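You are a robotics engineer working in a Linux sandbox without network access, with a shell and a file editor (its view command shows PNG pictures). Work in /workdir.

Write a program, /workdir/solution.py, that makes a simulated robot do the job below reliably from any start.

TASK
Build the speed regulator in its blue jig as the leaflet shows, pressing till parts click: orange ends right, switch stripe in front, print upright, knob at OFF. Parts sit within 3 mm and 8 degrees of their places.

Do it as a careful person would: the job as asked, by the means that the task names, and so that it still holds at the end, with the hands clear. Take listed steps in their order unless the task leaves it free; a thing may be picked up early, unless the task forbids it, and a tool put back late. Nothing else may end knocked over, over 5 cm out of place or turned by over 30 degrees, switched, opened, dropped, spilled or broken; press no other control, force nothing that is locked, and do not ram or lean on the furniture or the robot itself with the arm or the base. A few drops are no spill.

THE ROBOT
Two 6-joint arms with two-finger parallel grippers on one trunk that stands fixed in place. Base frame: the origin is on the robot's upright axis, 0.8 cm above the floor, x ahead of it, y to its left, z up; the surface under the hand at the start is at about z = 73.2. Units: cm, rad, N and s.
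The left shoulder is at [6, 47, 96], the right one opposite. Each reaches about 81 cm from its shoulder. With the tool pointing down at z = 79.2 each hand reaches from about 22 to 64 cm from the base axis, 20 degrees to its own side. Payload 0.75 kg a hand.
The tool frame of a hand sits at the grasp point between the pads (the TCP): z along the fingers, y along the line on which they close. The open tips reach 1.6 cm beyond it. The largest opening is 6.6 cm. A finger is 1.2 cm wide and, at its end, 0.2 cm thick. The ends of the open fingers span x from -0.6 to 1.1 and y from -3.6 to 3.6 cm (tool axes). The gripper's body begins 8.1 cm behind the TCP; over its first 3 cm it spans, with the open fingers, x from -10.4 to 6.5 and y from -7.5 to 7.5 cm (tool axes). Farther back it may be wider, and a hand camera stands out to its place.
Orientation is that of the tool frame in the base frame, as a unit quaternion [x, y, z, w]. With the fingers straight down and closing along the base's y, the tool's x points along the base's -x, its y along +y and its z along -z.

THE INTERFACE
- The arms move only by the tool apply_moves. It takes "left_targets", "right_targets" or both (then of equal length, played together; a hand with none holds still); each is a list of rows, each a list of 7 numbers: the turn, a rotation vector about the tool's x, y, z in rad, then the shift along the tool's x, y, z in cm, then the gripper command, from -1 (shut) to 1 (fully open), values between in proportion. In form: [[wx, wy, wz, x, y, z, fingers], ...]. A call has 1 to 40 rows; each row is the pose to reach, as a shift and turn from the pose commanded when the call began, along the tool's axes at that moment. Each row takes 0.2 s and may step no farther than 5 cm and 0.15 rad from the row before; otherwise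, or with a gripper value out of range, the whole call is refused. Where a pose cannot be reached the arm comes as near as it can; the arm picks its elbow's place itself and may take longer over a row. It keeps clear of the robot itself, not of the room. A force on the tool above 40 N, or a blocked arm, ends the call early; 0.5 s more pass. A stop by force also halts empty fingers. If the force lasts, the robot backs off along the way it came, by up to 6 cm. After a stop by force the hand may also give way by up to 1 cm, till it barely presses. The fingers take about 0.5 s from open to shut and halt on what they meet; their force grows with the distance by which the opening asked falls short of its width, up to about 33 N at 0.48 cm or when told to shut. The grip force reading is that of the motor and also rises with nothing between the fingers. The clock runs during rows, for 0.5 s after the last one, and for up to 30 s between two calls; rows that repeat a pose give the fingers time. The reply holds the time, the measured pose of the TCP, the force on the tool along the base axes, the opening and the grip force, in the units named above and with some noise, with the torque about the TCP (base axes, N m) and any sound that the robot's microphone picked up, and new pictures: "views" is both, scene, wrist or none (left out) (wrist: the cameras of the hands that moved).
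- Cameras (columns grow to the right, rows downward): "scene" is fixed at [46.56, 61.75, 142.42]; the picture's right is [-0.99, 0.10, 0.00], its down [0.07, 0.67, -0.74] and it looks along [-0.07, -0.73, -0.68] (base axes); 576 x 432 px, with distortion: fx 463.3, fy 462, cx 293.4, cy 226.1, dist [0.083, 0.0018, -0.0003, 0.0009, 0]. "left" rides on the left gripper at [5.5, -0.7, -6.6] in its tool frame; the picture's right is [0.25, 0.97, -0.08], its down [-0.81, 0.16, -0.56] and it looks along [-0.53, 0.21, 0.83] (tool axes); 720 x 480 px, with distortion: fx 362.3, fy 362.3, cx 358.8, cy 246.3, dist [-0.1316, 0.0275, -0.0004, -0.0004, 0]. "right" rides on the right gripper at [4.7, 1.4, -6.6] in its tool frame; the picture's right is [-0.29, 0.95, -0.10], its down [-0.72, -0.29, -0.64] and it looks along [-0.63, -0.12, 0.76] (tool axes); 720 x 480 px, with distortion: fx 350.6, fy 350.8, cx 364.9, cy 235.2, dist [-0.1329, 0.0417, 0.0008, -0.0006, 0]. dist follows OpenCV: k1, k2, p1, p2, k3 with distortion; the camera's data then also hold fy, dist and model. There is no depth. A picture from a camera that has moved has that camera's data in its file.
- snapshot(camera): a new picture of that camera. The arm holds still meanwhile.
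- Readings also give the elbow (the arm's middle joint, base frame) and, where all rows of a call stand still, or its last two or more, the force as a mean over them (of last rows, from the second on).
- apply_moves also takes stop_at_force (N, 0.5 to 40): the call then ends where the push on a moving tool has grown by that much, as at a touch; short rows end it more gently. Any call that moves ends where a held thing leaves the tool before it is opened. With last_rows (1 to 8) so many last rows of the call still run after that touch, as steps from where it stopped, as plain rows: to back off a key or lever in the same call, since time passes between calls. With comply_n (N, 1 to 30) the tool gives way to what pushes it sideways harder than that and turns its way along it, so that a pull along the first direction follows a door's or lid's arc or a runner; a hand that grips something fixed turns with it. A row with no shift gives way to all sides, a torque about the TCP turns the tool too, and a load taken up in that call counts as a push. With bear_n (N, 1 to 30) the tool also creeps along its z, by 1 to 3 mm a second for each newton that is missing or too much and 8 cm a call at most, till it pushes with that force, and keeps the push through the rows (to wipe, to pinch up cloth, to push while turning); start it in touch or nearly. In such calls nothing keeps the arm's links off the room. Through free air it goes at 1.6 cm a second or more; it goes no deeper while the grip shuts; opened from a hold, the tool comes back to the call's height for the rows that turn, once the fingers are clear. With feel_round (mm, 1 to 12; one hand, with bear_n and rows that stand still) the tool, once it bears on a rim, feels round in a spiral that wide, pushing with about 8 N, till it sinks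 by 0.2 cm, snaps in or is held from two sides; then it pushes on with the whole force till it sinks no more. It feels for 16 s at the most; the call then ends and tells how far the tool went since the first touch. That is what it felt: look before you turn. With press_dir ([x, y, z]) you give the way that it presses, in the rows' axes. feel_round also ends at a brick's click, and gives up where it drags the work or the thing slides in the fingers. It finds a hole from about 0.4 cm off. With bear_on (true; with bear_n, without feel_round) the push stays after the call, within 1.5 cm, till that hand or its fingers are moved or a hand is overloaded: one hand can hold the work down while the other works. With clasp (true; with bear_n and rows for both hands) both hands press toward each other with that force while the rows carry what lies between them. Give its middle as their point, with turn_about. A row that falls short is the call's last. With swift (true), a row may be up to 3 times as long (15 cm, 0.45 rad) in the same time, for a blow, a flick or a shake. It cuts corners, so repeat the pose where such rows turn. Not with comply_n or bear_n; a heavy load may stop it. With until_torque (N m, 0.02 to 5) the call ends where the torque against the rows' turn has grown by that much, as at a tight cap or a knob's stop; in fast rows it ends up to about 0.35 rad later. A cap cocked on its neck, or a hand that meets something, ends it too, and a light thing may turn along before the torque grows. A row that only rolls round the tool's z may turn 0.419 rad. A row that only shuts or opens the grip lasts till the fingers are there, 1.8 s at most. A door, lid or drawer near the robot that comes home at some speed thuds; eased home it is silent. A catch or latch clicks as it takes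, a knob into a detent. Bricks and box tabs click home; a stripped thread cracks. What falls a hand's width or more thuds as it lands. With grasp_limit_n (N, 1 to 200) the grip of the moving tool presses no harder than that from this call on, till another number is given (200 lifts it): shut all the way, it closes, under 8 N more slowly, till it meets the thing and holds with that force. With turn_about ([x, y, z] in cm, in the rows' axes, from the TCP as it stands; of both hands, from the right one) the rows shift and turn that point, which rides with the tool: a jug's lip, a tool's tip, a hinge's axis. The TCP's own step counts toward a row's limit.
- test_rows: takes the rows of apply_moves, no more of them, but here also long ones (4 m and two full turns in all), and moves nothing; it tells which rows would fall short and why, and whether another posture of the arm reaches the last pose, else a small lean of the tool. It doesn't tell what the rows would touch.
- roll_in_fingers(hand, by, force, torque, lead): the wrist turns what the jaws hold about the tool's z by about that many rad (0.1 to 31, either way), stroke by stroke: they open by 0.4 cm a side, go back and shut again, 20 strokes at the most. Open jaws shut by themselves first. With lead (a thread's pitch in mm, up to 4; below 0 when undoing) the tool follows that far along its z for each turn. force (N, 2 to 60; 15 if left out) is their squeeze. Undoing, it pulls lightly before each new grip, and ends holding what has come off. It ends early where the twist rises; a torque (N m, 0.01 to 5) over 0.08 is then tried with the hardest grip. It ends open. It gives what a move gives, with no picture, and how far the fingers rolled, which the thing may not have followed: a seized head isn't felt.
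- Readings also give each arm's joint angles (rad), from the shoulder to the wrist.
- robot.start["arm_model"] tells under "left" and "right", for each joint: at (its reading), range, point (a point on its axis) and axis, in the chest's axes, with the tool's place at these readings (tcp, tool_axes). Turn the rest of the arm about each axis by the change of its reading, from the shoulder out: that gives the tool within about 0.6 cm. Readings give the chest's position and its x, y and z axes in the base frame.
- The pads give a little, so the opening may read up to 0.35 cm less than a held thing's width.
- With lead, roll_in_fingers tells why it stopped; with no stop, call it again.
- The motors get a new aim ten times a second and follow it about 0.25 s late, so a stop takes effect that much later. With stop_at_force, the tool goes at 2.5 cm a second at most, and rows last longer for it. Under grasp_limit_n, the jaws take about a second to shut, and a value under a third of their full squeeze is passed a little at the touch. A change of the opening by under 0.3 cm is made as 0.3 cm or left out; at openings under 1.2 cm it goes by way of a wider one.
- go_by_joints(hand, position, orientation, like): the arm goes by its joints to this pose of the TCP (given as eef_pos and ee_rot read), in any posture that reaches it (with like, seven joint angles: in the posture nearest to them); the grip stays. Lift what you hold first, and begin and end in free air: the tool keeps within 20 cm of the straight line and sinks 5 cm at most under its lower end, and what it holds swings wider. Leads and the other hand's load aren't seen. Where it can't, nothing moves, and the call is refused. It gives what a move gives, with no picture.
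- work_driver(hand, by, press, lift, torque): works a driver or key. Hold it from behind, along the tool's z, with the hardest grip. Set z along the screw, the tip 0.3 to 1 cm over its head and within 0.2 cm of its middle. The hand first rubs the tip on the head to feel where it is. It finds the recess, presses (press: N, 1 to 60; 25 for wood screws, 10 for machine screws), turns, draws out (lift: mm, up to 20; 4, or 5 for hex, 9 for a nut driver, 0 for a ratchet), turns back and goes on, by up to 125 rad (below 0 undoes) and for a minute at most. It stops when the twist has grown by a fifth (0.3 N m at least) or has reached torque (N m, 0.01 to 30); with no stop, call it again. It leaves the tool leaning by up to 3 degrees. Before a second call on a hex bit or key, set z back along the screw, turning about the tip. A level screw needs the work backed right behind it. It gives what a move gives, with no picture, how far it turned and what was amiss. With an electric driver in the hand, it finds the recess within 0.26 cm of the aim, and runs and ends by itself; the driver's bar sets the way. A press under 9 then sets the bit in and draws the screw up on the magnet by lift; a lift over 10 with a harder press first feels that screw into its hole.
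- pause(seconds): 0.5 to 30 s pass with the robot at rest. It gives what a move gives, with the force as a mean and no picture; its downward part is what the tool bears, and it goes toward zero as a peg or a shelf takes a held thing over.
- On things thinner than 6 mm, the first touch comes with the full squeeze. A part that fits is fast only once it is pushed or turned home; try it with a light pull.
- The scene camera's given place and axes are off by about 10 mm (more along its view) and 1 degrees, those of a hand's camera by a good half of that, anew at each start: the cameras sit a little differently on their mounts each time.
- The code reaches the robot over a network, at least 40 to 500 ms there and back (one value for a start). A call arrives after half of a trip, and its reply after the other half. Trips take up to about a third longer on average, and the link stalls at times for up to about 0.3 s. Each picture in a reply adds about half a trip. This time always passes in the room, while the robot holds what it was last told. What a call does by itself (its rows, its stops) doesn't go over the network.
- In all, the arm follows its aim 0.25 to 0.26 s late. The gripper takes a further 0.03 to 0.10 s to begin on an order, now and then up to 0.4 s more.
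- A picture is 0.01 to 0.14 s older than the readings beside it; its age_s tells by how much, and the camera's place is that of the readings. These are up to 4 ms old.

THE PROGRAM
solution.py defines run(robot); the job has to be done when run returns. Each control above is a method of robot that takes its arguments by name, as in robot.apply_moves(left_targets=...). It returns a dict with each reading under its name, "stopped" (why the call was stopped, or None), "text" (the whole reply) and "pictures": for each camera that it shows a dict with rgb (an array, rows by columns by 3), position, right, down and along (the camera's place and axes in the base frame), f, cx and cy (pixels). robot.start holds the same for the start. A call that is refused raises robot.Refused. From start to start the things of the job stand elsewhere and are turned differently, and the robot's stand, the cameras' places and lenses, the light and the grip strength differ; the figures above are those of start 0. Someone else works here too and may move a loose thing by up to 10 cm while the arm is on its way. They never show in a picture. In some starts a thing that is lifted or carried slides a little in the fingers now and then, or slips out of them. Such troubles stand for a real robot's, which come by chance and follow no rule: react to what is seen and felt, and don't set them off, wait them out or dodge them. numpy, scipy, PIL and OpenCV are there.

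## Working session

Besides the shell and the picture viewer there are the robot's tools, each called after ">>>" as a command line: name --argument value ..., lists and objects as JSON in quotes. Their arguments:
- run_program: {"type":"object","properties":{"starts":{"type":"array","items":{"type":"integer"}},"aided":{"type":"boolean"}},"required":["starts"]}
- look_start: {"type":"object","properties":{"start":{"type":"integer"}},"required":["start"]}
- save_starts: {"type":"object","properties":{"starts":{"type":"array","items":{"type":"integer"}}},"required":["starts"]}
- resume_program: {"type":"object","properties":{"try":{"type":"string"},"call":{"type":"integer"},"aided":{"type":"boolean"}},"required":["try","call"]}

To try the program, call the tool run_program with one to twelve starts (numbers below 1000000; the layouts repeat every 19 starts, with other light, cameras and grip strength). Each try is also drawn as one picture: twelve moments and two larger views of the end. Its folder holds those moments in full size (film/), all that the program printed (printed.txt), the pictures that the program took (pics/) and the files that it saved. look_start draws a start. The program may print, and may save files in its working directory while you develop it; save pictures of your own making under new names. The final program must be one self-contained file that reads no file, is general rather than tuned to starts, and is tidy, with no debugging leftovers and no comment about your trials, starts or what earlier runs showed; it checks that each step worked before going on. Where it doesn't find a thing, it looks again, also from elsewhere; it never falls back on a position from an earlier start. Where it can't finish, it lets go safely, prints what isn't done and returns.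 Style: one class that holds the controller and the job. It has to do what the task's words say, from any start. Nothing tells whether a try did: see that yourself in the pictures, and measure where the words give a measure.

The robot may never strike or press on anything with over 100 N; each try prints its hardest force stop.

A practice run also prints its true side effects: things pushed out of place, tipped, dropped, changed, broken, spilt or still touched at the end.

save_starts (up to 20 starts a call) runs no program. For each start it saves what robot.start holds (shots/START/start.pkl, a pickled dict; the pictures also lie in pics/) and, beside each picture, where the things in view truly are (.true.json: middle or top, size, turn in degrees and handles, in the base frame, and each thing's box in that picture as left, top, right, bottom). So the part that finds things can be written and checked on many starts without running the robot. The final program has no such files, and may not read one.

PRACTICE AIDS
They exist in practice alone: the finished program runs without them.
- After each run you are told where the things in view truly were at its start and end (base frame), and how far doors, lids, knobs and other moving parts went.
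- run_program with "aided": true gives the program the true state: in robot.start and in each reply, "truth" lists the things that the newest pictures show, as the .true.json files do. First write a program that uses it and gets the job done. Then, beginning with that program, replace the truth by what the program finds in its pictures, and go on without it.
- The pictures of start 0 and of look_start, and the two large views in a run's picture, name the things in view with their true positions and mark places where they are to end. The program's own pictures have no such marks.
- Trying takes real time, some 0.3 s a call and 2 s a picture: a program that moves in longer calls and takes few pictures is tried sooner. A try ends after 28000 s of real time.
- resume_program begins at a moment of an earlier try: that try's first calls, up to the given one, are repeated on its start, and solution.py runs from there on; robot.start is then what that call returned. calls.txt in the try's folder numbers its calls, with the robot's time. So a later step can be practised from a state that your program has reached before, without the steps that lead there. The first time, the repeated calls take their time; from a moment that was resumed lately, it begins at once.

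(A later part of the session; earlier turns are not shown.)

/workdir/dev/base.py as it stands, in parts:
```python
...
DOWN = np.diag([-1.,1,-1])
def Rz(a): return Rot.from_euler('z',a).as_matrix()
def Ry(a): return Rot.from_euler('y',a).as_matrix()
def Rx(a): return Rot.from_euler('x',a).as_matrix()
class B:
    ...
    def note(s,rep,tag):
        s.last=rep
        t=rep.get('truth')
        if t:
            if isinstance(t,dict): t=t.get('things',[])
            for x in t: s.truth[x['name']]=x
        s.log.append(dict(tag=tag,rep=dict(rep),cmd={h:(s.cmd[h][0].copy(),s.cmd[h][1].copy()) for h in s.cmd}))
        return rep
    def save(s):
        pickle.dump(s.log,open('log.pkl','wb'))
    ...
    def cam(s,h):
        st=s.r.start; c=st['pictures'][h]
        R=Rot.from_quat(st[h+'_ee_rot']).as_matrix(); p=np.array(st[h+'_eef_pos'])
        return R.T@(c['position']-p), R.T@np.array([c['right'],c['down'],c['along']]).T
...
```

View /tmp/m.png

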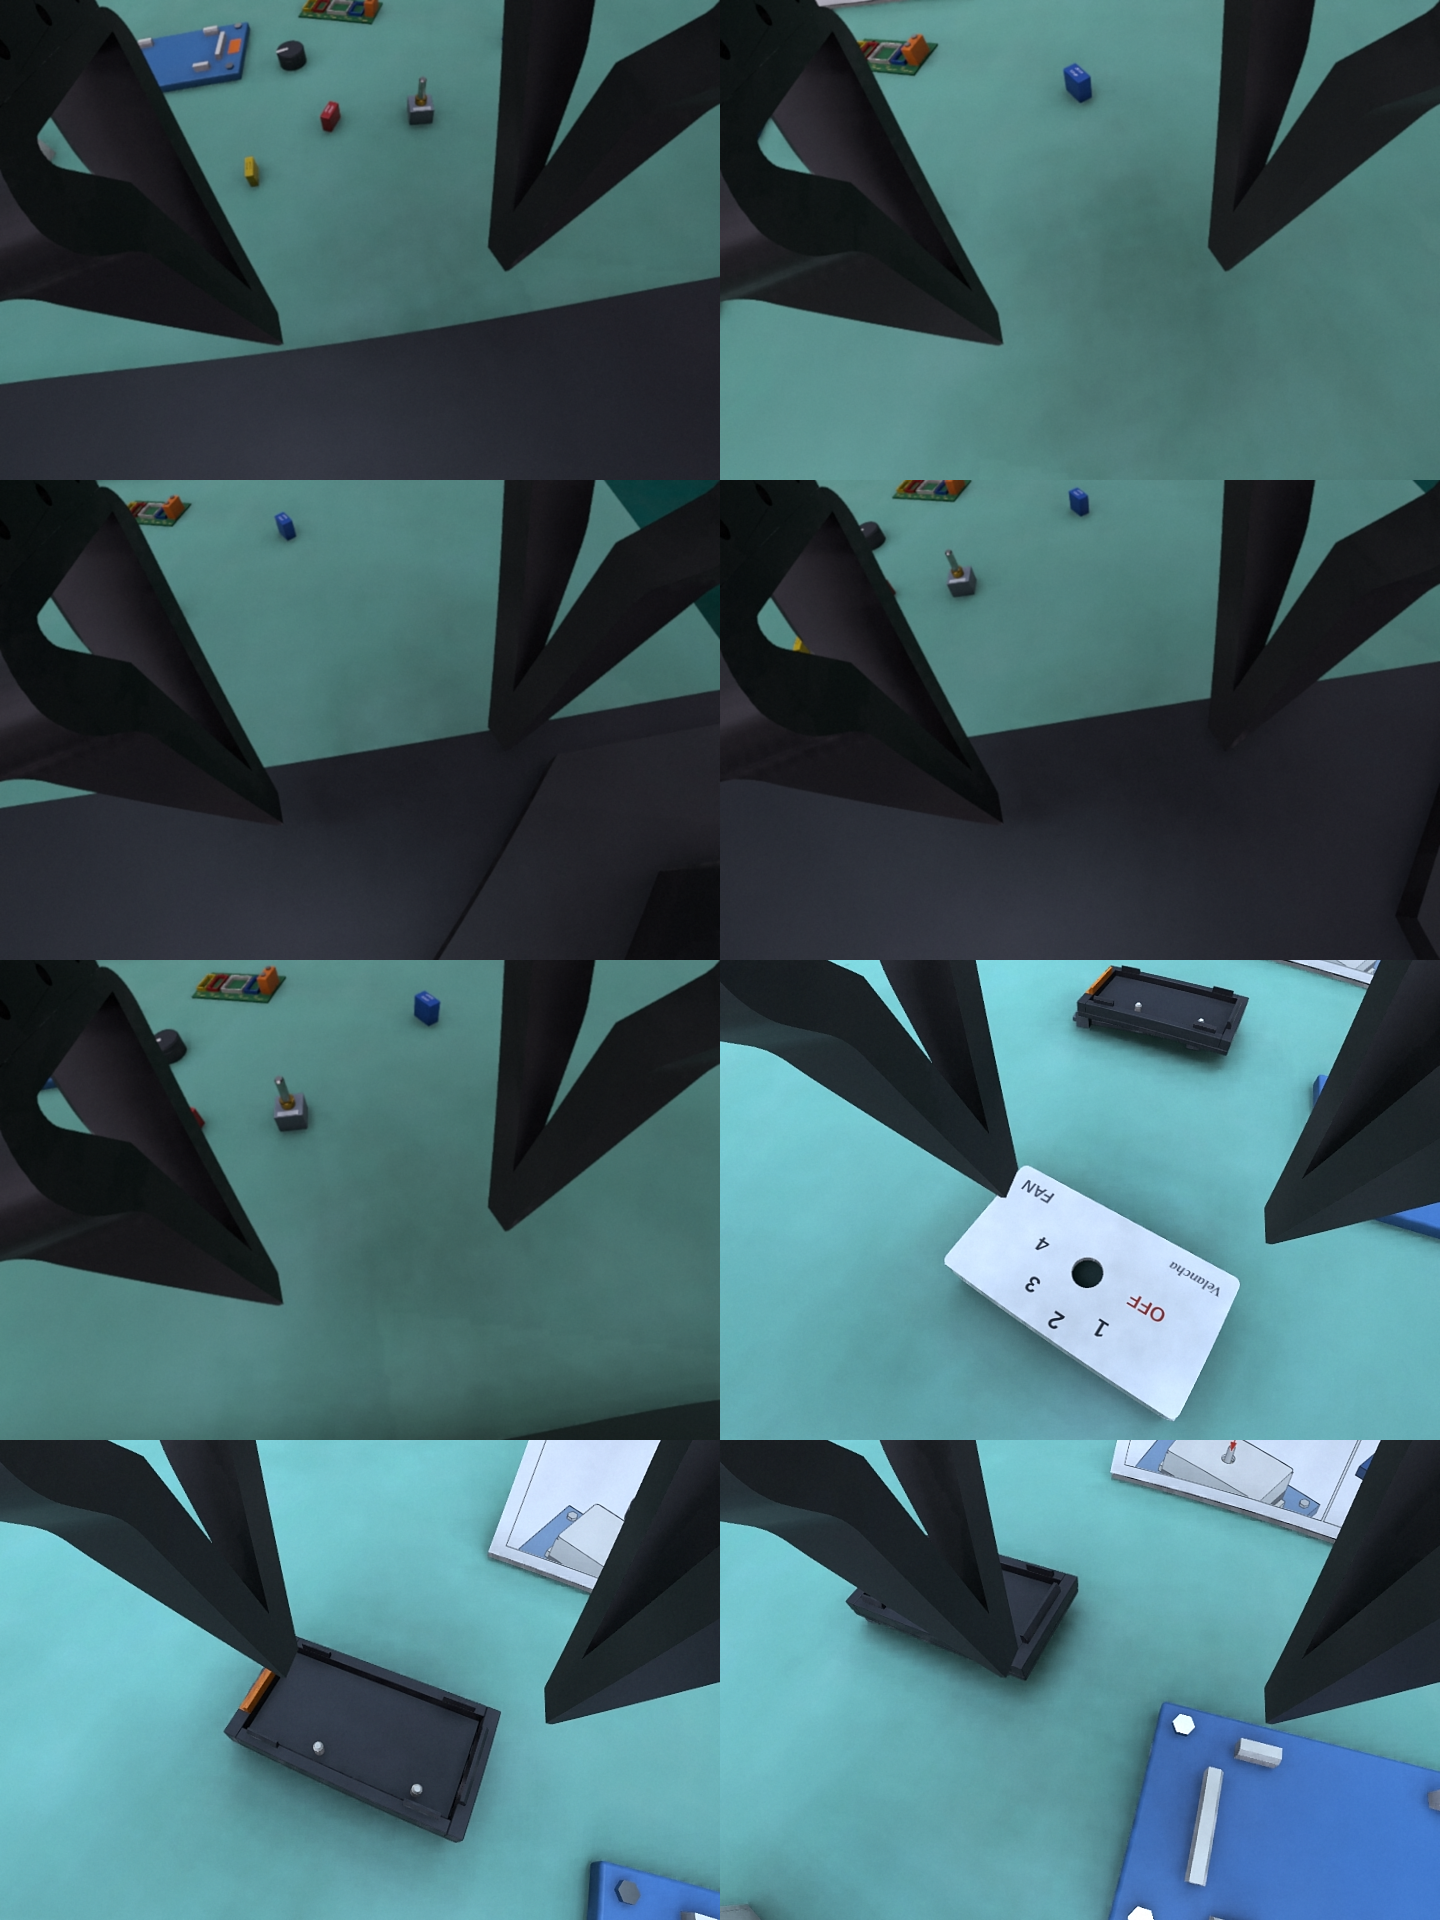

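```bash
cd /workdir; python3 -c "
import pickle,numpy as np
np.set_printoptions(precision=2,suppress=True)
L=pickle.load(open('runs/002_start0/log.pkl','rb'))
base=set(L[0]['rep'].keys())
for e in L:
    r=e['rep']
    if 'right_eef_pos' in r:
        print(e['cmd']['right'][0], r['right_eef_pos'], e['cmd']['left'][0], r['left_eef_pos'],{k:v for k,v in r.items() if k not in base and 'allow' not in k}, list(r['pictures']))
print(L[2]['rep']['text'][-700:])
"
```

```text
[ 39.05 -14.93  97.26] [39.05, -14.93, 97.26] [ 33.21  12.2  101.67] [33.21, 12.2, 101.67] {} ['scene', 'right', 'left']
[ 39.05 -14.93  97.26] [39.05, -14.93, 97.26] [ 35.  30. 100.] [35.16, 29.99, 99.26] {} []
[ 74.23   2.76 101.15] [49.5, -9.46, 98.8] [ 35.  30. 100.] [35.16, 30.0, 99.26] {'right hand out of reach, approached as far as the arm can': 'row 5 (row 5: the arm is stretched; short by 2.2 cm and 0.017 rad)'} []
[ 70.36 -12.76 101.15] [48.32, -25.27, 97.54] [ 35.  30. 100.] [35.16, 29.99, 99.26] {} []
[ 63.57 -11.07  91.15] [39.16, -25.2, 90.07] [ 35.  30. 100.] [35.16, 30.0, 99.26] {} []
[67.44  4.46 91.15] [40.45, -8.82, 90.87] [ 35.  30. 100.] [35.16, 30.0, 99.26] {} []
[ 42. -10.  92.] [19.15, -27.61, 96.75] [ 35.  30. 100.] [35.16, 30.0, 99.26] {} []
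[47.18  2.51 82.68] [19.15, -14.74, 87.52] [ 35.  30. 100.] [35.16, 30.0, 99.26] {} []
[ 54.56 -16.28  80.99] [29.01, -31.45, 83.04] [ 35.  30. 100.] [35.16, 30.0, 99.26] {} []
[ 35.76 -21.28  82.09] [16.96, -37.5, 86.76] [ 35.  30. 100.] [35.16, 30.0, 99.26] {'right hand out of reach, approached as far as the arm can': "row 6 (row 6: the arm would meet the robot's body; short by 2.5 cm and 0.0 rad)"} []
[ 36.56 -13.58  80.99] [16.02, -29.92, 86.12] [ 35.  30. 100.] [35.16, 30.0, 99.26] {} []
[ 46.16 -10.58  80.99] [24.61, -25.27, 84.15] [ 35.  30. 100.] [35.16, 30.0, 99.26] {} []
[ 42. -25.  92.] [25.32, -39.92, 94.33] [ 35.  30. 100.] [35.16, 30.0, 99.26] {} []
[ 42. -25.  92.] [25.33, -39.94, 94.34] [41.55 19.5  81.96] [41.63, 19.73, 82.45] {} []
[ 42. -25.  92.] [25.33, -39.95, 94.35] [60.95 19.7  82.76] [59.5, 19.48, 82.83] {'left hand out of reach, approached as far as the arm can': 'row 7 (row 7: joint 2 at its end (1 is at the shoulder); short by 1.5 cm and 0.0 rad)'} []
[ 42. -25.  92.] [25.33, -39.95, 94.35] [50.75  1.4  81.56] [54.84, 11.99, 81.4] {'left hand out of reach, approached as far as the arm can': 'row 4 (row 4: joint 2 at its end (1 is at the shoulder); short by 2.9 cm and 0.0 rad)'} []
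force: 0.1
left_joint angles: [0.525, -0.035, 0.0, 1.84, 0.005, 1.356, 0.525]
left_elbow: [10.29, 44.51, 126.19]
right_eef_pos: [49.5, -9.46, 98.8]
right_ee_rot: [0.036, 0.998, -0.006, 0.05]
right_force: [-1.9, -0.9, -0.6]
right_wrist_torque: [0.09, 0.01, -0.01]
right_grip_width: 6.6
right_grasp_force: 0.2
right_joint angles: [0.74, 0.969, 0.0, 0.243, -0.082, 1.868, 0.784]
right_elbow: [26.8, -28.1, 108.1]
right hand out of reach, approached as far as the arm can: row 5 (row 5: the arm is stretched; short by 2.2 cm and 0.017 rad)
right joints allow a turn about the tool's z of: [2.269, -3.84]
chest position: [0.03, -0.01, 95.99]
chest axes: [[1.0, 0.0, 0.0], [0.0, 1.0, 0.0], [0.0, 0.0, 1.0]]
```

>>> save_starts --starts '[19,20,21,22,23,24,25,26,38,57,1900,1903,1907,1913,1916,190003,190007,190013,190016,190017]'

```text
shots/19: start.pkl, pics/000_scene.true.json, pics/000_right.true.json, pics/000_left.true.json
shots/20: start.pkl, pics/000_scene.true.json, pics/000_right.true.json, pics/000_left.true.json
shots/21: start.pkl, pics/000_scene.true.json, pics/000_right.true.json, pics/000_left.true.json
shots/22: start.pkl, pics/000_scene.true.json, pics/000_right.true.json, pics/000_left.true.json
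shots/23: start.pkl, pics/000_scene.true.json, pics/000_right.true.json, pics/000_left.true.json
shots/24: start.pkl, pics/000_scene.true.json, pics/000_right.true.json, pics/000_left.true.json
shots/25: start.pkl, pics/000_scene.true.json, pics/000_right.true.json, pics/000_left.true.json
shots/26: start.pkl, pics/000_scene.true.json, pics/000_right.true.json, pics/000_left.true.json
shots/38: start.pkl, pics/000_scene.true.json, pics/000_right.true.json, pics/000_left.true.json
shots/57: start.pkl, pics/000_scene.true.json, pics/000_right.true.json, pics/000_left.true.json
shots/1900: start.pkl, pics/000_scene.true.json, pics/000_right.true.json, pics/000_left.true.json
shots/1903: start.pkl, pics/000_scene.true.json, pics/000_right.true.json, pics/000_left.true.json
shots/1907: start.pkl, pics/000_scene.true.json, pics/000_right.true.json, pics/000_left.true.json
shots/1913: start.pkl, pics/000_scene.true.json, pics/000_right.true.json, pics/000_left.true.json
shots/1916: start.pkl, pics/000_scene.true.json, pics/000_right.true.json, pics/000_left.true.json
shots/190003: start.pkl, pics/000_scene.true.json, pics/000_right.true.json, pics/000_left.true.json
shots/190007: start.pkl, pics/000_scene.true.json, pics/000_right.true.json, pics/000_left.true.json
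shots/190013: start.pkl, pics/000_scene.true.json, pics/000_right.true.json, pics/000_left.true.json
shots/190016: start.pkl, pics/000_scene.true.json, pics/000_right.true.json, pics/000_left.true.json
shots/190017: start.pkl, pics/000_scene.true.json, pics/000_right.true.json, pics/000_left.true.json
```

```bash
cd /workdir; cat > dev/lay.py <<'EOF'
import json,pickle,sys,numpy as np,cv2
def truth(i):
    d={}
    for c in ['scene','left','right']:
        for t in json.load(open(f'/workdir/shots/{i}/pics/000_{c}.true.json'))['things']:
            d[t['name']]=t
    return d
if __name__=='__main__':
  for i in map(int,sys.argv[1:]):
    d=truth(i)
    print(i,i%19,' | '.join('%s %.0f,%.0f,%.1f y%.0f%s'%(n.replace('regulator ','').replace(' capacitor','').replace('circuit ','').replace('rotary ','')[:2],*t['centre'][:2],t['foot_top_z'][0],t['yaw'],' T%s'%t['tilt'] if t['tilt'] else '') for n,t in d.items()))
EOF
python3 dev/lay.py 19 38 1900 22 1903 190003 26 1907 1913 190016 190017
```

```text
19 0 ba 60,21,74.4 y80 | bo 56,-16,73.2 y-116 | ye 34,-6,73.2 y-88 | re 38,-13,73.2 y60 | bl 46,-32,73.2 y-65 | sw 38,-21,73.2 y-95 | co 41,21,73.2 y73 | kn 48,-10,73.2 y-79
38 0 ba 60,21,74.4 y80 | bo 56,-16,73.2 y-116 | ye 34,-6,73.2 y-88 | re 38,-13,73.2 y60 | bl 46,-32,73.2 y-65 | sw 38,-21,73.2 y-95 | co 41,21,73.2 y73 | kn 48,-10,73.2 y-79 | le 79,-6,73.2 y-104
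1900 0 ba 60,21,74.4 y80 | bo 56,-16,73.2 y-116 | ye 34,-6,73.2 y-88 | re 38,-13,73.2 y60 | bl 46,-32,73.2 y-65 | sw 38,-21,73.2 y-95 | co 41,21,73.2 y73 | kn 48,-10,73.2 y-79
22 3 ba 34,15,74.0 y-67 | bo 58,29,74.4 y-99 T7 | ye 37,-9,74.0 y116 | re 43,-10,74.0 y90 | bl 44,0,74.0 y-61 | sw 38,-14,74.0 y-57 | co 58,-10,74.0 y-87 | kn 68,-19,74.0 y-72
1903 3 ba 34,15,74.0 y-67 | bo 58,29,74.4 y-99 T7 | ye 37,-9,74.0 y116 | re 43,-10,74.0 y90 | bl 44,0,74.0 y-61 | sw 38,-14,74.0 y-57 | co 58,-10,74.0 y-87 | kn 68,-19,74.0 y-72
190003 3 ba 34,15,74.0 y-67 | bo 58,29,74.4 y-99 T7 | ye 37,-9,74.0 y116 | re 43,-10,74.0 y90 | bl 44,0,74.0 y-61 | sw 38,-14,74.0 y-57 | co 58,-10,74.0 y-87 | kn 68,-19,74.0 y-72
26 7 ba 64,12,75.3 y-90 T7 | bo 48,10,74.9 y-74 | ye 38,-23,74.9 y60 | re 49,-37,74.9 y-136 | bl 52,-18,74.9 y-68 | sw 35,-35,74.9 y-83 | co 62,-26,74.9 y-113 | kn 43,-22,74.9 y-111
1907 7 ba 64,12,75.3 y-90 T7 | bo 48,10,74.9 y-74 | ye 38,-23,74.9 y60 | re 49,-37,74.9 y-136 | bl 52,-18,74.9 y-68 | sw 35,-35,74.9 y-83 | co 62,-26,74.9 y-113 | kn 43,-22,74.9 y-111
1913 13 ba 60,23,74.9 y-85 T7 | bo 55,-21,74.5 y101 | ye 36,-0,74.5 y-80 | re 37,-24,74.5 y-124 | bl 39,-7,74.5 y-130 | sw 48,-26,74.5 y-108 | co 44,22,74.5 y82 | kn 42,-30,74.5 y-115
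190016 16 ba 50,-27,74.6 y-101 | bo 63,12,75.0 y-111 T7 | ye 44,-8,74.6 y-95 | re 44,-35,74.6 y81 | bl 57,-30,74.6 y-94 | sw 34,-37,74.6 y-138 | co 47,9,74.6 y-136 | kn 38,-10,74.6 y-82
190017 17 ba 58,29,74.7 y82 | bo 64,-6,73.5 y68 | ye 44,-7,73.5 y-123 | re 60,-14,73.5 y75 | bl 59,-25,73.5 y97 | sw 41,-21,73.5 y-65 | co 38,25,73.5 y-72 | kn 37,2,73.5 y-77
```

```bash
cd /workdir; cat > dev/jigs.py <<'EOF'
import pickle,numpy as np,cv2,json
from lay import truth
np.set_printoptions(precision=1,suppress=True,linewidth=200)
out={}
for i in range(19):
    s=pickle.load(open(f'/workdir/shots/{i}/start.pkl','rb')); T=truth(i); z=T['red capacitor']['foot_top_z'][0]
    c=s['pictures']['scene']
    X,Y=np.meshgrid(np.arange(35,70,.1),np.arange(-30,40,.1),indexing='ij')
    P=np.stack([X,Y,X*0+z+.6],-1)-c['position']
    x,y,w=P@c['right'],P@c['down'],P@c['along']; x/=w;y/=w; r=x*x+y*y; k=1+c['dist'][0]*r+c['dist'][1]*r*r
    im=cv2.remap(c['rgb'],(c['f']*x*k+c['cx']).astype('f'),(c['fy']*y*k+c['cy']).astype('f'),1)
    h=cv2.cvtColor(im,cv2.COLOR_RGB2HSV); m=((h[...,0]>102)&(h[...,0]<125)&(h[...,1]>100)).astype('uint8')
    cs=max(cv2.findContours(m,0,2)[0],key=cv2.contourArea); (u,v),(a,b),t=cv2.minAreaRect(cs)
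    if a<b: a,b,t=b,a,t-90
    J=np.array([35+v/10,-30+u/10]); out[i]=[*J,z,-90-t]
    am=s['arm_model']; sl=np.array(am['left']['point'][1]); sr=np.array(am['right']['point'][1])
    from scipy.spatial.transform import Rotation as Rot
    cams=[]
    for hd in('left','right'):
        R=Rot.from_quat(s[hd+'_ee_rot']).as_matrix(); c=s['pictures'][hd]; cams+=[R.T@(c['position']-s[hd+'_eef_pos']),round(c['f'])]
    print(i,J,'%.0f %.1fx%.1f'%(-t,a/10,b/10),sl,s['chest position'][2],'dL %.0f dR %.0f'%(np.linalg.norm(J-sl[:2]),np.linalg.norm(J-sr[:2])),*cams)
json.dump(out,open('jigs.json','w'))
EOF
cd dev; python3 jigs.py
```

```text
0 [53.2  1.7] -3 16.3x9.1 [ 6. 47.  0.] 95.99 dL 65 dR 68 [ 5.4 -0.8 -6.5] 362 [ 4.7  1.3 -6.6] 351
1 [52.  13.9] 9 16.1x8.9 [ 6. 47.  0.] 95.99 dL 57 dR 76 [ 4.6 -1.9 -6.3] 385 [ 4.8  0.6 -6.5] 343
2 [50.9 15. ] 13 15.8x8.8 [ 6. 47.  0.] 96.0 dL 55 dR 77 [ 4.7 -1.7 -6.6] 403 [ 5.   1.7 -6.4] 381
3 [52.2  9.8] 4 16.6x9.4 [ 6. 47.  0.] 96.0 dL 59 dR 73 [ 4.3 -1.7 -6.1] 387 [ 4.8  1.5 -6.4] 362
4 [53.7  4.6] -2 17.0x10.3 [ 6. 47.  0.] 96.0 dL 64 dR 70 [ 4.6 -1.5 -6.3] 388 [ 5.5  1.1 -6.4] 361
5 [50.3 13.9] 9 17.6x10.1 [ 6. 47.  0.] 95.99 dL 55 dR 75 [ 4.9 -0.8 -6.5] 398 [ 4.8  1.7 -6.5] 391
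6 [51.5  3.7] -3 15.9x8.7 [ 6. 47.  0.] 96.01 dL 63 dR 68 [ 5.1 -0.8 -6.6] 327 [ 4.8  1.1 -6.4] 428
7 [ 51.5 -10.7] -14 17.8x9.0 [ 6. 47.  0.] 96.0 dL 73 dR 58 [ 5.3 -1.1 -6.4] 356 [ 5.4  1.3 -6.4] 350
8 [52.2 -8.2] -8 16.0x9.3 [ 6. 47.  0.] 95.98 dL 72 dR 60 [ 5.6 -1.4 -6.6] 355 [ 5.1  0.6 -6.2] 375
9 [49.1  4.6] 7 16.6x9.5 [ 6. 47.  0.] 96.0 dL 60 dR 67 [ 4.5 -1.7 -6.3] 373 [ 4.9  1.4 -6.7] 404
10 [51.7  7.9] 4 15.7x8.9 [ 6. 47.  0.] 96.0 dL 60 dR 71 [ 5.1 -1.  -6.4] 408 [ 5.6  1.1 -6.4] 384
11 [54.   5.4] -0 16.4x9.1 [ 6. 47.  0.] 96.01 dL 64 dR 71 [ 5.3 -1.1 -6.4] 457 [ 5.1  1.8 -6.6] 375
12 [55.9 -7.4] -11 16.5x9.5 [ 6. 47.  0.] 96.0 dL 74 dR 64 [ 4.7 -1.7 -6.2] 404 [ 4.6  1.1 -6.3] 423
13 [52.   1.9] -5 17.4x10.0 [ 6. 47.  0.] 95.99 dL 64 dR 67 [ 5.  -2.  -6.5] 363 [ 5.1  1.9 -6.2] 337
14 [52.1 -7.9] -11 17.3x9.5 [ 6. 47.  0.] 96.02 dL 72 dR 61 [ 4.5 -0.7 -6.1] 401 [ 4.8  1.6 -6.6] 426
15 [54.1 -7.5] -11 16.9x9.9 [ 6. 47.  0.] 96.0 dL 73 dR 62 [ 5.7 -1.3 -6.7] 370 [ 5.1  1.3 -6.7] 411
16 [52.2 -6.5] -13 16.2x9.1 [ 6. 47.  0.] 96.0 dL 71 dR 61 [ 5.2 -2.  -6.2] 362 [ 4.7  1.8 -6.3] 404
17 [51.2 10.8] 6 17.2x9.6 [ 6. 47.  0.] 96.01 dL 58 dR 73 [ 5.6 -1.3 -6.6] 354 [ 4.8  1.8 -6.4] 331
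18 [54.1  5.5] -0 16.8x9.4 [ 6. 47.  0.] 96.0 dL 64 dR 71 [ 5.3 -1.  -6.2] 410 [ 5.6  0.6 -6.3] 378
```

```bash
cd /workdir; cat > dev/kin.py <<'EOF'
R0=np.array([[0,0,1.],[0,1,0],[-1,0,0]])
LO=np.array([-3.054,-1.815,0.035,-3.054,-1.8326,-3.054]); HI=np.array([3.054,1.2217,3.1067,3.054,2.199,3.054])
L1=np.hypot(30,6); A1=np.arctan2(6,30); L2=30.; L3=19.97
def fk(h,q):
    s=1 if h=='right' else -1
    B1=Rz(s*q[0]); p=np.array([6,-47*s,96.])+B1@Ry(q[1]+A1)@[0,0,L1]
    B2=B1@Ry(q[1]+q[2]-np.pi/2); p=p+B2@[L2,0,0]
    R=B2@Rx(s*q[3])@Ry(q[4])@Rx(s*q[5])@R0
    return p+R[:,2]*L3,R
def ik(h,p,R):
    s=1 if h=='right' else -1
    w=np.array(p)-R[:,2]*L3-[6,-47*s,96.]
    a=np.arctan2(w[1],w[0]); d=np.linalg.norm(w)
    if d>L1+L2-0.05: return None
    el=np.arctan2(np.hypot(w[0],w[1]),w[2])
    u=el-np.arccos((L1*L1+d*d-L2*L2)/(2*L1*d)); f=el+np.arccos((L2*L2+d*d-L1*L1)/(2*L2*d))
    M=(Rz(a)@Ry(f-np.pi/2)).T@R@R0.T
    q5=np.arccos(np.clip(M[0,0],-1,1)); q4=np.arctan2(M[1,0],-M[2,0]); q6=np.arctan2(M[0,1],M[0,2])
    return np.array([s*a,u-A1,f-u+A1,s*q4,q5,s*q6])
def ok(h,p,R,m=0.05):
    q=ik(h,p,R)
    return q is not None and (q>LO+m).all() and (q<HI-m).all() and q[2]>0.4
EOF
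cat dev/base.py dev/kin.py > /tmp/t.py; cat >> /tmp/t.py <<'EOF'
import cv2,os
s=pickle.load(open('shots/0/start.pkl','rb'))
for h in('left','right'):
    q=np.delete(s['arm_model'][h]['at'],2); p,R=fk(h,q); print(p,s[h+'_eef_pos'],np.abs(R.T-s['arm_model'][h]['tool_axes']).max(),ik(h,p,R)-q)
o=[]
for i in sorted(map(int,os.listdir('shots'))):
    s=pickle.load(open(f'shots/{i}/start.pkl','rb')); t=f'{i}({i%19}):'
    for h in('left','right'):
        g=cv2.cvtColor(s['pictures'][h]['rgb'],cv2.COLOR_RGB2GRAY).astype('f')
        a=np.hypot(*np.gradient(g)); b=np.hypot(*np.gradient(cv2.GaussianBlur(g,(0,0),2)))
        t+=' f%d s%.1f m%d'%(s['pictures'][h]['f'],np.percentile(a,99.7)/np.percentile(b,99.7),np.percentile(g,70))
    o.append(t)
print(' | '.join(o))
EOF
python3 /tmp/t.py
```

```text
[ 33.237  12.178 101.676] [33.21, 12.2, 101.67] 0.0009490838577074126 [ 0.  0. -0.  0.  0. -0.]
[ 39.069 -14.892  97.236] [39.05, -14.93, 97.26] 0.0008225193062339348 [ 0. -0.  0.  0.  0.  0.]
0(0): f362 s3.0 m165 f350 s2.3 m119 | 1(1): f385 s2.9 m170 f343 s2.9 m187 | 2(2): f403 s2.8 m159 f381 s2.0 m149 | 3(3): f386 s3.0 m127 f362 s1.9 m128 | 4(4): f388 s2.3 m164 f360 s2.7 m155 | 5(5): f398 s2.4 m132 f390 s2.0 m119 | 6(6): f327 s2.7 m144 f428 s2.6 m172 | 7(7): f355 s2.8 m124 f349 s2.8 m127 | 8(8): f354 s2.6 m136 f375 s2.1 m132 | 9(9): f372 s2.9 m134 f404 s3.1 m112 | 10(10): f408 s2.3 m195 f383 s2.3 m195 | 11(11): f457 s2.4 m136 f375 s2.7 m162 | 12(12): f403 s2.9 m167 f423 s2.8 m159 | 13(13): f363 s2.0 m171 f337 s2.1 m153 | 14(14): f401 s2.9 m178 f426 s2.5 m189 | 15(15): f369 s2.4 m137 f411 s2.6 m135 | 16(16): f362 s1.9 m135 f404 s3.2 m136 | 17(17): f354 s2.4 m128 f331 s2.3 m94 | 18(18): f410 s2.0 m148 f377 s2.6 m142 | 19(0): f338 s2.0 m164 f382 s2.1 m165 | 20(1): f381 s1.9 m148 f387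 s2.1 m129 | 21(2): f365 s2.0 m120 f383 s1.8 m114 | 22(3): f376 s2.0 m123 f349 s2.5 m129 | 23(4): f380 s3.0 m124 f384 s2.3 m150 | 24(5): f377 s2.7 m137 f369 s2.8 m135 | 25(6): f392 s2.1 m147 f364 s2.2 m135 | 26(7): f349 s2.0 m124 f436 s2.3 m142 | 38(0): f351 s2.5 m126 f337 s2.7 m130 | 57(0): f352 s1.7 m141 f348 s2.7 m132 | 1900(0): f313 s2.3 m146 f441 s2.2 m161 | 1903(3): f325 s2.9 m121 f353 s2.0 m115 | 1907(7): f380 s2.3 m151 f330 s2.0 m156 | 1913(13): f390 s2.3 m146 f364 s2.1 m139 | 1916(16): f358 s2.5 m159 f387 s2.8 m154 | 190003(3): f360 s2.9 m149 f374 s2.7 m156 | 190007(7): f338 s2.5 m154 f382 s2.7 m164 | 190013(13): f378 s2.1 m132 f424 s3.0 m104 | 190016(16): f390 s2.7 m114 f396 s2.5 m175 | 190017(17): f415 s2.7 m134 f367 s2.3 m129
```

```bash
cd /workdir; cat > dev/mklay.py <<'EOF'
import json,sys
sys.path.insert(0,'/workdir/dev')
from lay import truth
J=json.load(open('/workdir/dev/jigs.json'))
L=[]
for i in range(19):
    d={n:t['centre']+[t['yaw']] for n,t in truth(i).items()}
    j=J[str(i)]; d['jig']=[round(j[0],1),round(j[1],1),j[2]+.5,round(j[3])]
    L.append(d)
print('LAY=',L)
EOF
python3 dev/mklay.py > dev/laytab.py
cat > dev/expl.py <<'EOF'
def layout(b):
    def d(L): return sum(np.abs(np.array(L[n][:3])-t['centre']).sum() for n,t in b.truth.items() if n in L)
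    k=min(range(19),key=lambda i:d(LAY[i])); return k,LAY[k]
BODY=np.array([[x,y,z] for x in(-10.4,6.5) for y in(-7.5,7.5) for z in(-8.1,-13)])
TIPS=np.array([[x,y,1.6] for x in(-.6,1.1) for y in(-3.6,3.6)])
def goj(b,h,p,R,g=None,hold=1,tag='go',**kw):
    p0,R0_=b.cmd[h]; qa=ik(h,p0,R0_); qb=ik(h,p,R)
    if g is not None: b.g[h]=g
    n=1
    while True:
        P=[fk(h,qa+(qb-qa)*k/n) for k in range(n+1)]
        if all(np.linalg.norm(u[0]-v[0])<3.5 and Rot.from_matrix(u[1].T@v[1]).magnitude()<0.14 for u,v in zip(P,P[1:])): break
        n+=1
    rows=[[float(v) for v in [*Rot.from_matrix(R0_.T@r).as_rotvec(),*(R0_.T@(x-p0)),b.g[h]]] for x,r in P[1:]]
    rep=b.r.apply_moves(**{h+'_targets':rows+[rows[-1]]*hold},**kw)
    b.cmd[h]=(np.array(p,float),R); b.note(rep,tag)
    if rep['stopped'] or 'reach' in rep['text']: print('STOP',rep['text']); raise Exception('stop')
    return rep
def view(b,h,target,az,el,dist,zt,clear=4.5):
    cp,cR=b.cam(h)
    a=np.array([2.5,0,2.5])-cp; a/=np.linalg.norm(a)
    v=np.array([np.cos(az)*np.cos(el),np.sin(az)*np.cos(el),-np.sin(el)])
    Ra=Rot.align_vectors([v],[a])[0].as_matrix(); best=None
    qc=ik(h,*b.cmd[h])
    for dd in (0,1.5,3,5):
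      for r in np.arange(0,6.28,.1):
        R=Rot.from_rotvec(v*r).as_matrix()@Ra; p=np.array(target)-v*(dist+dd)-R@cp
        if not ok(h,p,R): continue
        q=ik(h,p,R)
        if q[4]<0.35 or abs(q[3])>1.6: continue
        if (BODY@R.T+p)[:,2].min()<zt+6 or (TIPS@R.T+p)[:,2].min()<zt+clear: continue
        Bp=BODY@R.T+p
        if (np.hypot(Bp[:,0],Bp[:,1])-0.6*(Bp[:,2]-zt)).max()>68: continue
        c=abs(R[2,1])*3+0.1*np.abs(q-qc).sum()+R[2,2]
        if best is None or c<best[0]: best=(c,p,R)
      if best: return best[1:]
def visit(b,h,p,R,tag):
    p0,Rp=b.cmd[h]
    qa=ik(h,p0,Rp); qb=ik(h,p,R)
    zs=[(TIPS@fk(h,qa+(qb-qa)*t)[1].T+fk(h,qa+(qb-qa)*t)[0])[:,2].min() for t in np.linspace(0,1,11)]
    if min(zs)<min(zs[0],zs[-1])-0.5:
        qm=(qa+qb)/2; qm[1]-=0.12; goj(b,h,*fk(h,qm),hold=0)
    goj(b,h,p,R,hold=2,tag=tag,views='wrist')
EOF
cat dev/base.py dev/kin.py dev/laytab.py dev/expl.py > solution.py; cat >> solution.py <<'EOF'
def run(robot):
    b=B(robot); k,L=layout(b); zt=L['jig'][2]-.5
    try:
        h,o=('left','right') if k in(1,2) else ('right','left')
        goj(b,o,[35,50 if o=='left' else -50,100],DOWN)
        for g in (0.5,0,-0.5,-1,1):
            goj(b,h,[45,50 if h=='left' else -55,zt+12],DOWN,g=g,hold=4,tag='fing',views='wrist')
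        names={2:['jig','regulator cover','regulator backplate'],1:['circuit board','regulator backplate'],16:['rotary switch','regulator knob','yellow capacitor','red capacitor','blue capacitor']}[k]
        for n in names:
            for az,el in [(0,89)]+[(a,e) for a in (-120,-60,0,60,120) for e in ((35,60) if 'capa' not in n else (45,))]:
                v=view(b,h,L[n][:3],np.radians(az),np.radians(el),16 if n=='jig' else 12,zt,clear=6 if 'swi' in n else 5)
                if v is None: print('skip',n,az,el); continue
                visit(b,h,*v,n)
        if k==2:
            C=np.array(L['regulator leaflet'][:3]); a=np.radians(L['regulator leaflet'][3]+90)
            for dz in (-8,0,7):
              for dy in (13,0,-13):
                for dist in range(14,40,2):
                    v=view(b,h,C+Rz(a)@[dz*.6,dy,dz],a-0.25,0.55,dist,zt)
                    if v: visit(b,h,*v,'leaflet'); break
    finally:
        b.save()
EOF
```

```text
(no output)
```

>>> run_program --starts '[1,2,16]' --aided true

```text
start 1: the program ran to its end; ended at 78 s after 38 calls; force stops 0; side effects: none; picture: runs/004_start1/film.png
truly, at the start (base frame, cm): regulator backplate middle [41.4, 36.6, 75.4], turned -94.0 degrees; circuit board middle [53.1, 34.5, 76.7], turned -86.0 degrees; yellow capacitor middle [46.0, -1.6, 75.3], turned -95.0 degrees; red capacitor middle [60.1, -13.2, 75.4], turned 111.0 degrees; blue capacitor middle [44.4, -7.1, 75.5], turned 98.0 degrees; rotary switch middle [56.4, -16.6, 76.6], turned -32.0 degrees; regulator cover middle [55.2, -4.0, 75.8], turned -92.0 degrees; regulator knob middle [37.7, -4.3, 75.4], turned -75.0 degrees; regulator leaflet middle [79.2, 11.3, 87.8], turned -100.0 degrees
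truly, at the end (base frame, cm): regulator backplate middle [41.4, 36.6, 75.4], turned -94.0 degrees; circuit board middle [53.1, 34.5, 76.7], turned -86.0 degrees; yellow capacitor middle [46.0, -1.6, 75.3], turned -95.0 degrees; red capacitor middle [60.1, -13.2, 75.4], turned 111.0 degrees; blue capacitor middle [44.4, -7.1, 75.5], turned 98.0 degrees; rotary switch middle [56.4, -16.6, 76.6], turned -32.0 degrees; regulator cover middle [55.2, -4.0, 75.8], turned -92.0 degrees; regulator knob middle [37.7, -4.3, 75.4], turned -75.0 degrees; regulator leaflet middle [79.2, 11.3, 87.8], turned -100.0 degrees
skip circuit board -120 35
skip regulator backplate 0 35

start 2: the program ran to its end; ended at 145 s after 58 calls; force stops 0; side effects: none; picture: runs/004_start2/film.png
truly, at the start (base frame, cm): regulator backplate middle [52.5, 37.7, 75.0], turned 93.0 degrees; circuit board middle [58.8, -1.3, 73.9], turned -72.0 degrees; yellow capacitor middle [37.2, 3.6, 73.8], turned 73.0 degrees; red capacitor middle [42.5, 10.0, 73.9], turned 119.0 degrees; blue capacitor middle [57.4, -11.1, 74.0], turned -65.0 degrees; rotary switch middle [52.9, -15.5, 75.0], turned -104.0 degrees; regulator cover middle [36.4, 28.6, 74.2], turned 60.0 degrees; regulator knob middle [65.0, -18.2, 73.9], turned -88.0 degrees; regulator leaflet middle [76.6, 28.2, 86.3], turned -79.0 degrees
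truly, at the end (base frame, cm): regulator backplate middle [52.5, 37.7, 75.0], turned 93.0 degrees; circuit board middle [58.8, -1.3, 73.9], turned -72.0 degrees; yellow capacitor middle [37.2, 3.6, 73.8], turned 73.0 degrees; red capacitor middle [42.5, 10.0, 73.9], turned 119.0 degrees; blue capacitor middle [57.4, -11.1, 74.0], turned -65.0 degrees; rotary switch middle [52.9, -15.5, 75.0], turned -104.0 degrees; regulator cover middle [36.4, 28.6, 74.2], turned 60.0 degrees; regulator knob middle [65.0, -18.2, 73.9], turned -88.0 degrees; regulator leaflet middle [78.4, 30.8, 86.3], turned -79.0 degrees
skip jig 120 35
skip jig 120 60
skip regulator backplate -120 35
skip regulator backplate 0 35

start 16: the program crashed; ended at 58 s after 25 calls; force stops 0; side effects: none; picture: runs/004_start16/film.png
truly, at the start (base frame, cm): regulator backplate middle [50.1, -27.0, 75.4], turned -101.0 degrees; circuit board middle [63.4, 11.9, 76.5], turned -111.0 degrees; yellow capacitor middle [43.7, -8.3, 75.4], turned -95.0 degrees; red capacitor middle [44.5, -35.3, 75.5], turned 81.0 degrees; blue capacitor middle [57.2, -29.6, 75.6], turned -94.0 degrees; rotary switch middle [33.8, -36.7, 76.6], turned -138.0 degrees; regulator cover middle [47.3, 8.6, 75.8], turned -136.0 degrees; regulator knob middle [37.5, -10.5, 75.5], turned -82.0 degrees
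truly, at the end (base frame, cm): regulator backplate middle [50.1, -27.0, 75.4], turned -101.0 degrees; circuit board middle [63.4, 11.9, 76.5], turned -111.0 degrees; yellow capacitor middle [43.7, -8.3, 75.4], turned -95.0 degrees; red capacitor middle [44.5, -35.3, 75.5], turned 81.0 degrees; blue capacitor middle [57.2, -29.6, 75.6], turned -94.0 degrees; rotary switch middle [33.8, -36.7, 76.6], turned -138.0 degrees; regulator cover middle [47.3, 8.6, 75.8], turned -136.0 degrees; regulator knob middle [42.8, -3.1, 75.5], turned -75.0 degrees
skip regulator knob -120 35
Traceback (most recent call last):
  File "solution.py", line 134, in run
    visit(b,h,*v,n)
    ~~~~~^^^^^^^^^^
  File "solution.py", line 121, in visit
    goj(b,h,p,R,hold=2,tag=tag,views='wrist')
    ~~~^^^^^^^^^^^^^^^^^^^^^^^^^^^^^^^^^^^^^^
  File "solution.py", line 93, in goj
    rep=b.r.apply_moves(**{h+'_targets':rows+[rows[-1]]*hold},**kw)
Refused: the rows must be a list of 1 to 40 entries
```

```bash
cd /workdir; cat > dev/lg.py <<'EOF'
import pickle,numpy as np,cv2
def pics(run,tag=None):
    L=pickle.load(open(f'/workdir/runs/{run}/log.pkl','rb')); o=[]
    for e in L[1:]:
        for h,c in e['rep']['pictures'].items():
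            if tag is None or tag in e['tag']: o.append(dict(c,hand=h,rep=e['rep'],tag=e['tag'],cmd=e['cmd']))
    return o
def mont(ims,cols,out='/tmp/m.png',sc=1):
    ims=[cv2.resize(i,None,fx=sc,fy=sc,interpolation=cv2.INTER_CUBIC if sc>1 else cv2.INTER_AREA) for i in ims]
    w=max(i.shape[1] for i in ims); h=max(i.shape[0] for i in ims)
    m=np.zeros((h*((len(ims)+cols-1)//cols),w*cols,3),'uint8')
    for k,i in enumerate(ims): m[h*(k//cols):h*(k//cols)+i.shape[0],w*(k%cols):w*(k%cols)+i.shape[1]]=i
    cv2.imwrite(out,m[...,::-1])
EOF
ls -la runs/004*/log.pkl; cd dev; python3 -c "
from lg import *
P=pics('004_start2','leaflet'); print(len(P))
mont([P[k]['rgb'][::-1,::-1] for k in (0,1,3,4,6,7)],2)"
```

```text
-rw-r--r-- 1 agent agent 28895442 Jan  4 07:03 runs/004_start1/log.pkl
-rw-r--r-- 1 agent agent 20544462 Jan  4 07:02 runs/004_start16/log.pkl
-rw-r--r-- 1 agent agent 47641800 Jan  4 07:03 runs/004_start2/log.pkl
9
```

View /tmp/m.png

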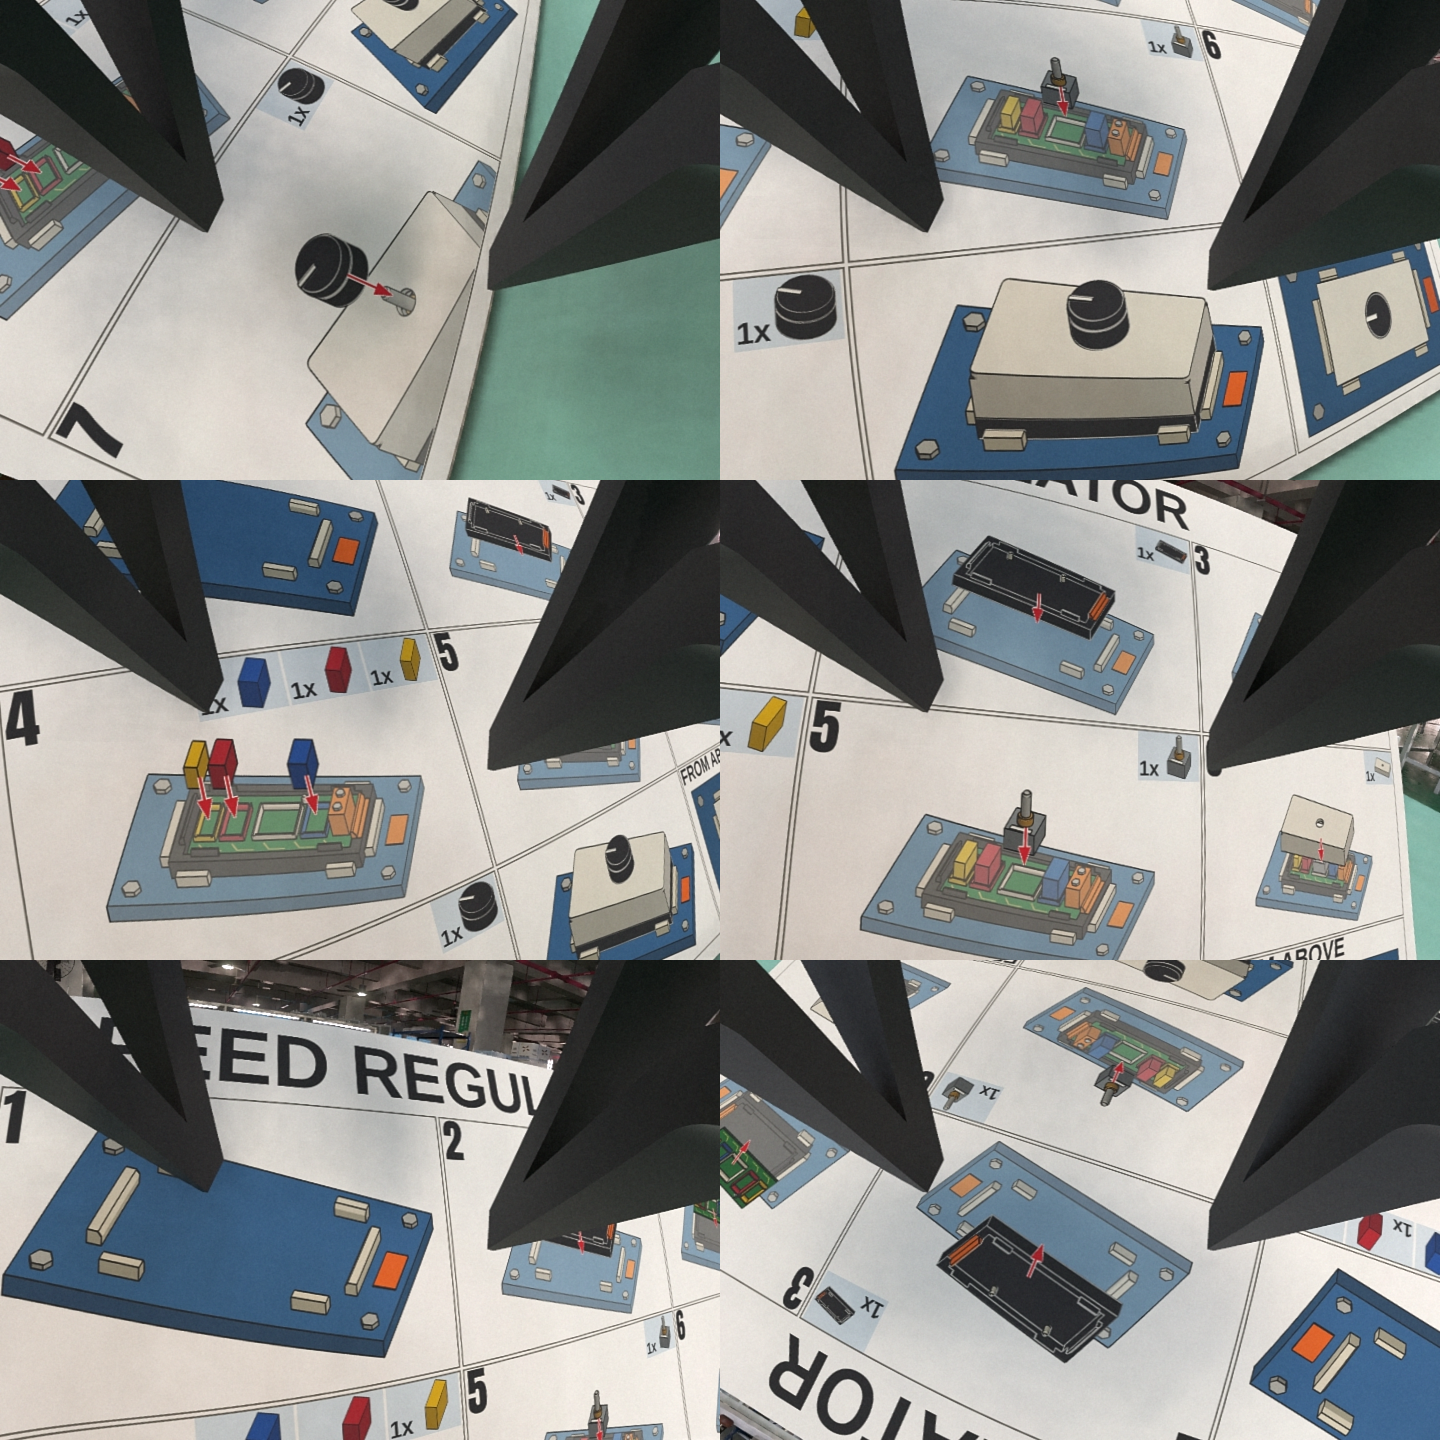

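```bash
cd /workdir/dev; cat >> lg.py <<'EOF'
def proj(c,P):
    P=np.array(P,float)-c['position']; x,y,w=P@c['right'],P@c['down'],P@c['along']; x=x/w;y=y/w; r=x*x+y*y; k=1+c['dist'][0]*r+c['dist'][1]*r*r
    return np.stack([c['f']*x*k+c['cx'],c['fy']*y*k+c['cy']],-1)
def crop(c,uv,w,h=None):
    h=h or w
    return cv2.getRectSubPix(c['rgb'],(w,h),(float(round(uv[0]))+.5,float(round(uv[1]))+.5))
def tr(c,n):
    for t in c['rep']['truth']:
        if n in t['name']: return t
EOF
python3 - <<'EOF'
from lg import *
import os
# keep compact copies of the logs
for r in ['004_start1','004_start2','004_start16']:
    L=pickle.load(open(f'/workdir/runs/{r}/log.pkl','rb'))
    L=[e for e in L if e['tag']!='leaflet']; pickle.dump(L,open(f'/workdir/runs/{r}/log.pkl','wb'))
P=pics('004_start1','board'); print(len(P))
mont([crop(c,proj(c,tr(c,'board')['centre']),340,300)[::-1,::-1] for c in [P[k] for k in (0,2,4,5,6,8)]],3,sc=1.6)
EOF
```

```text
10
```

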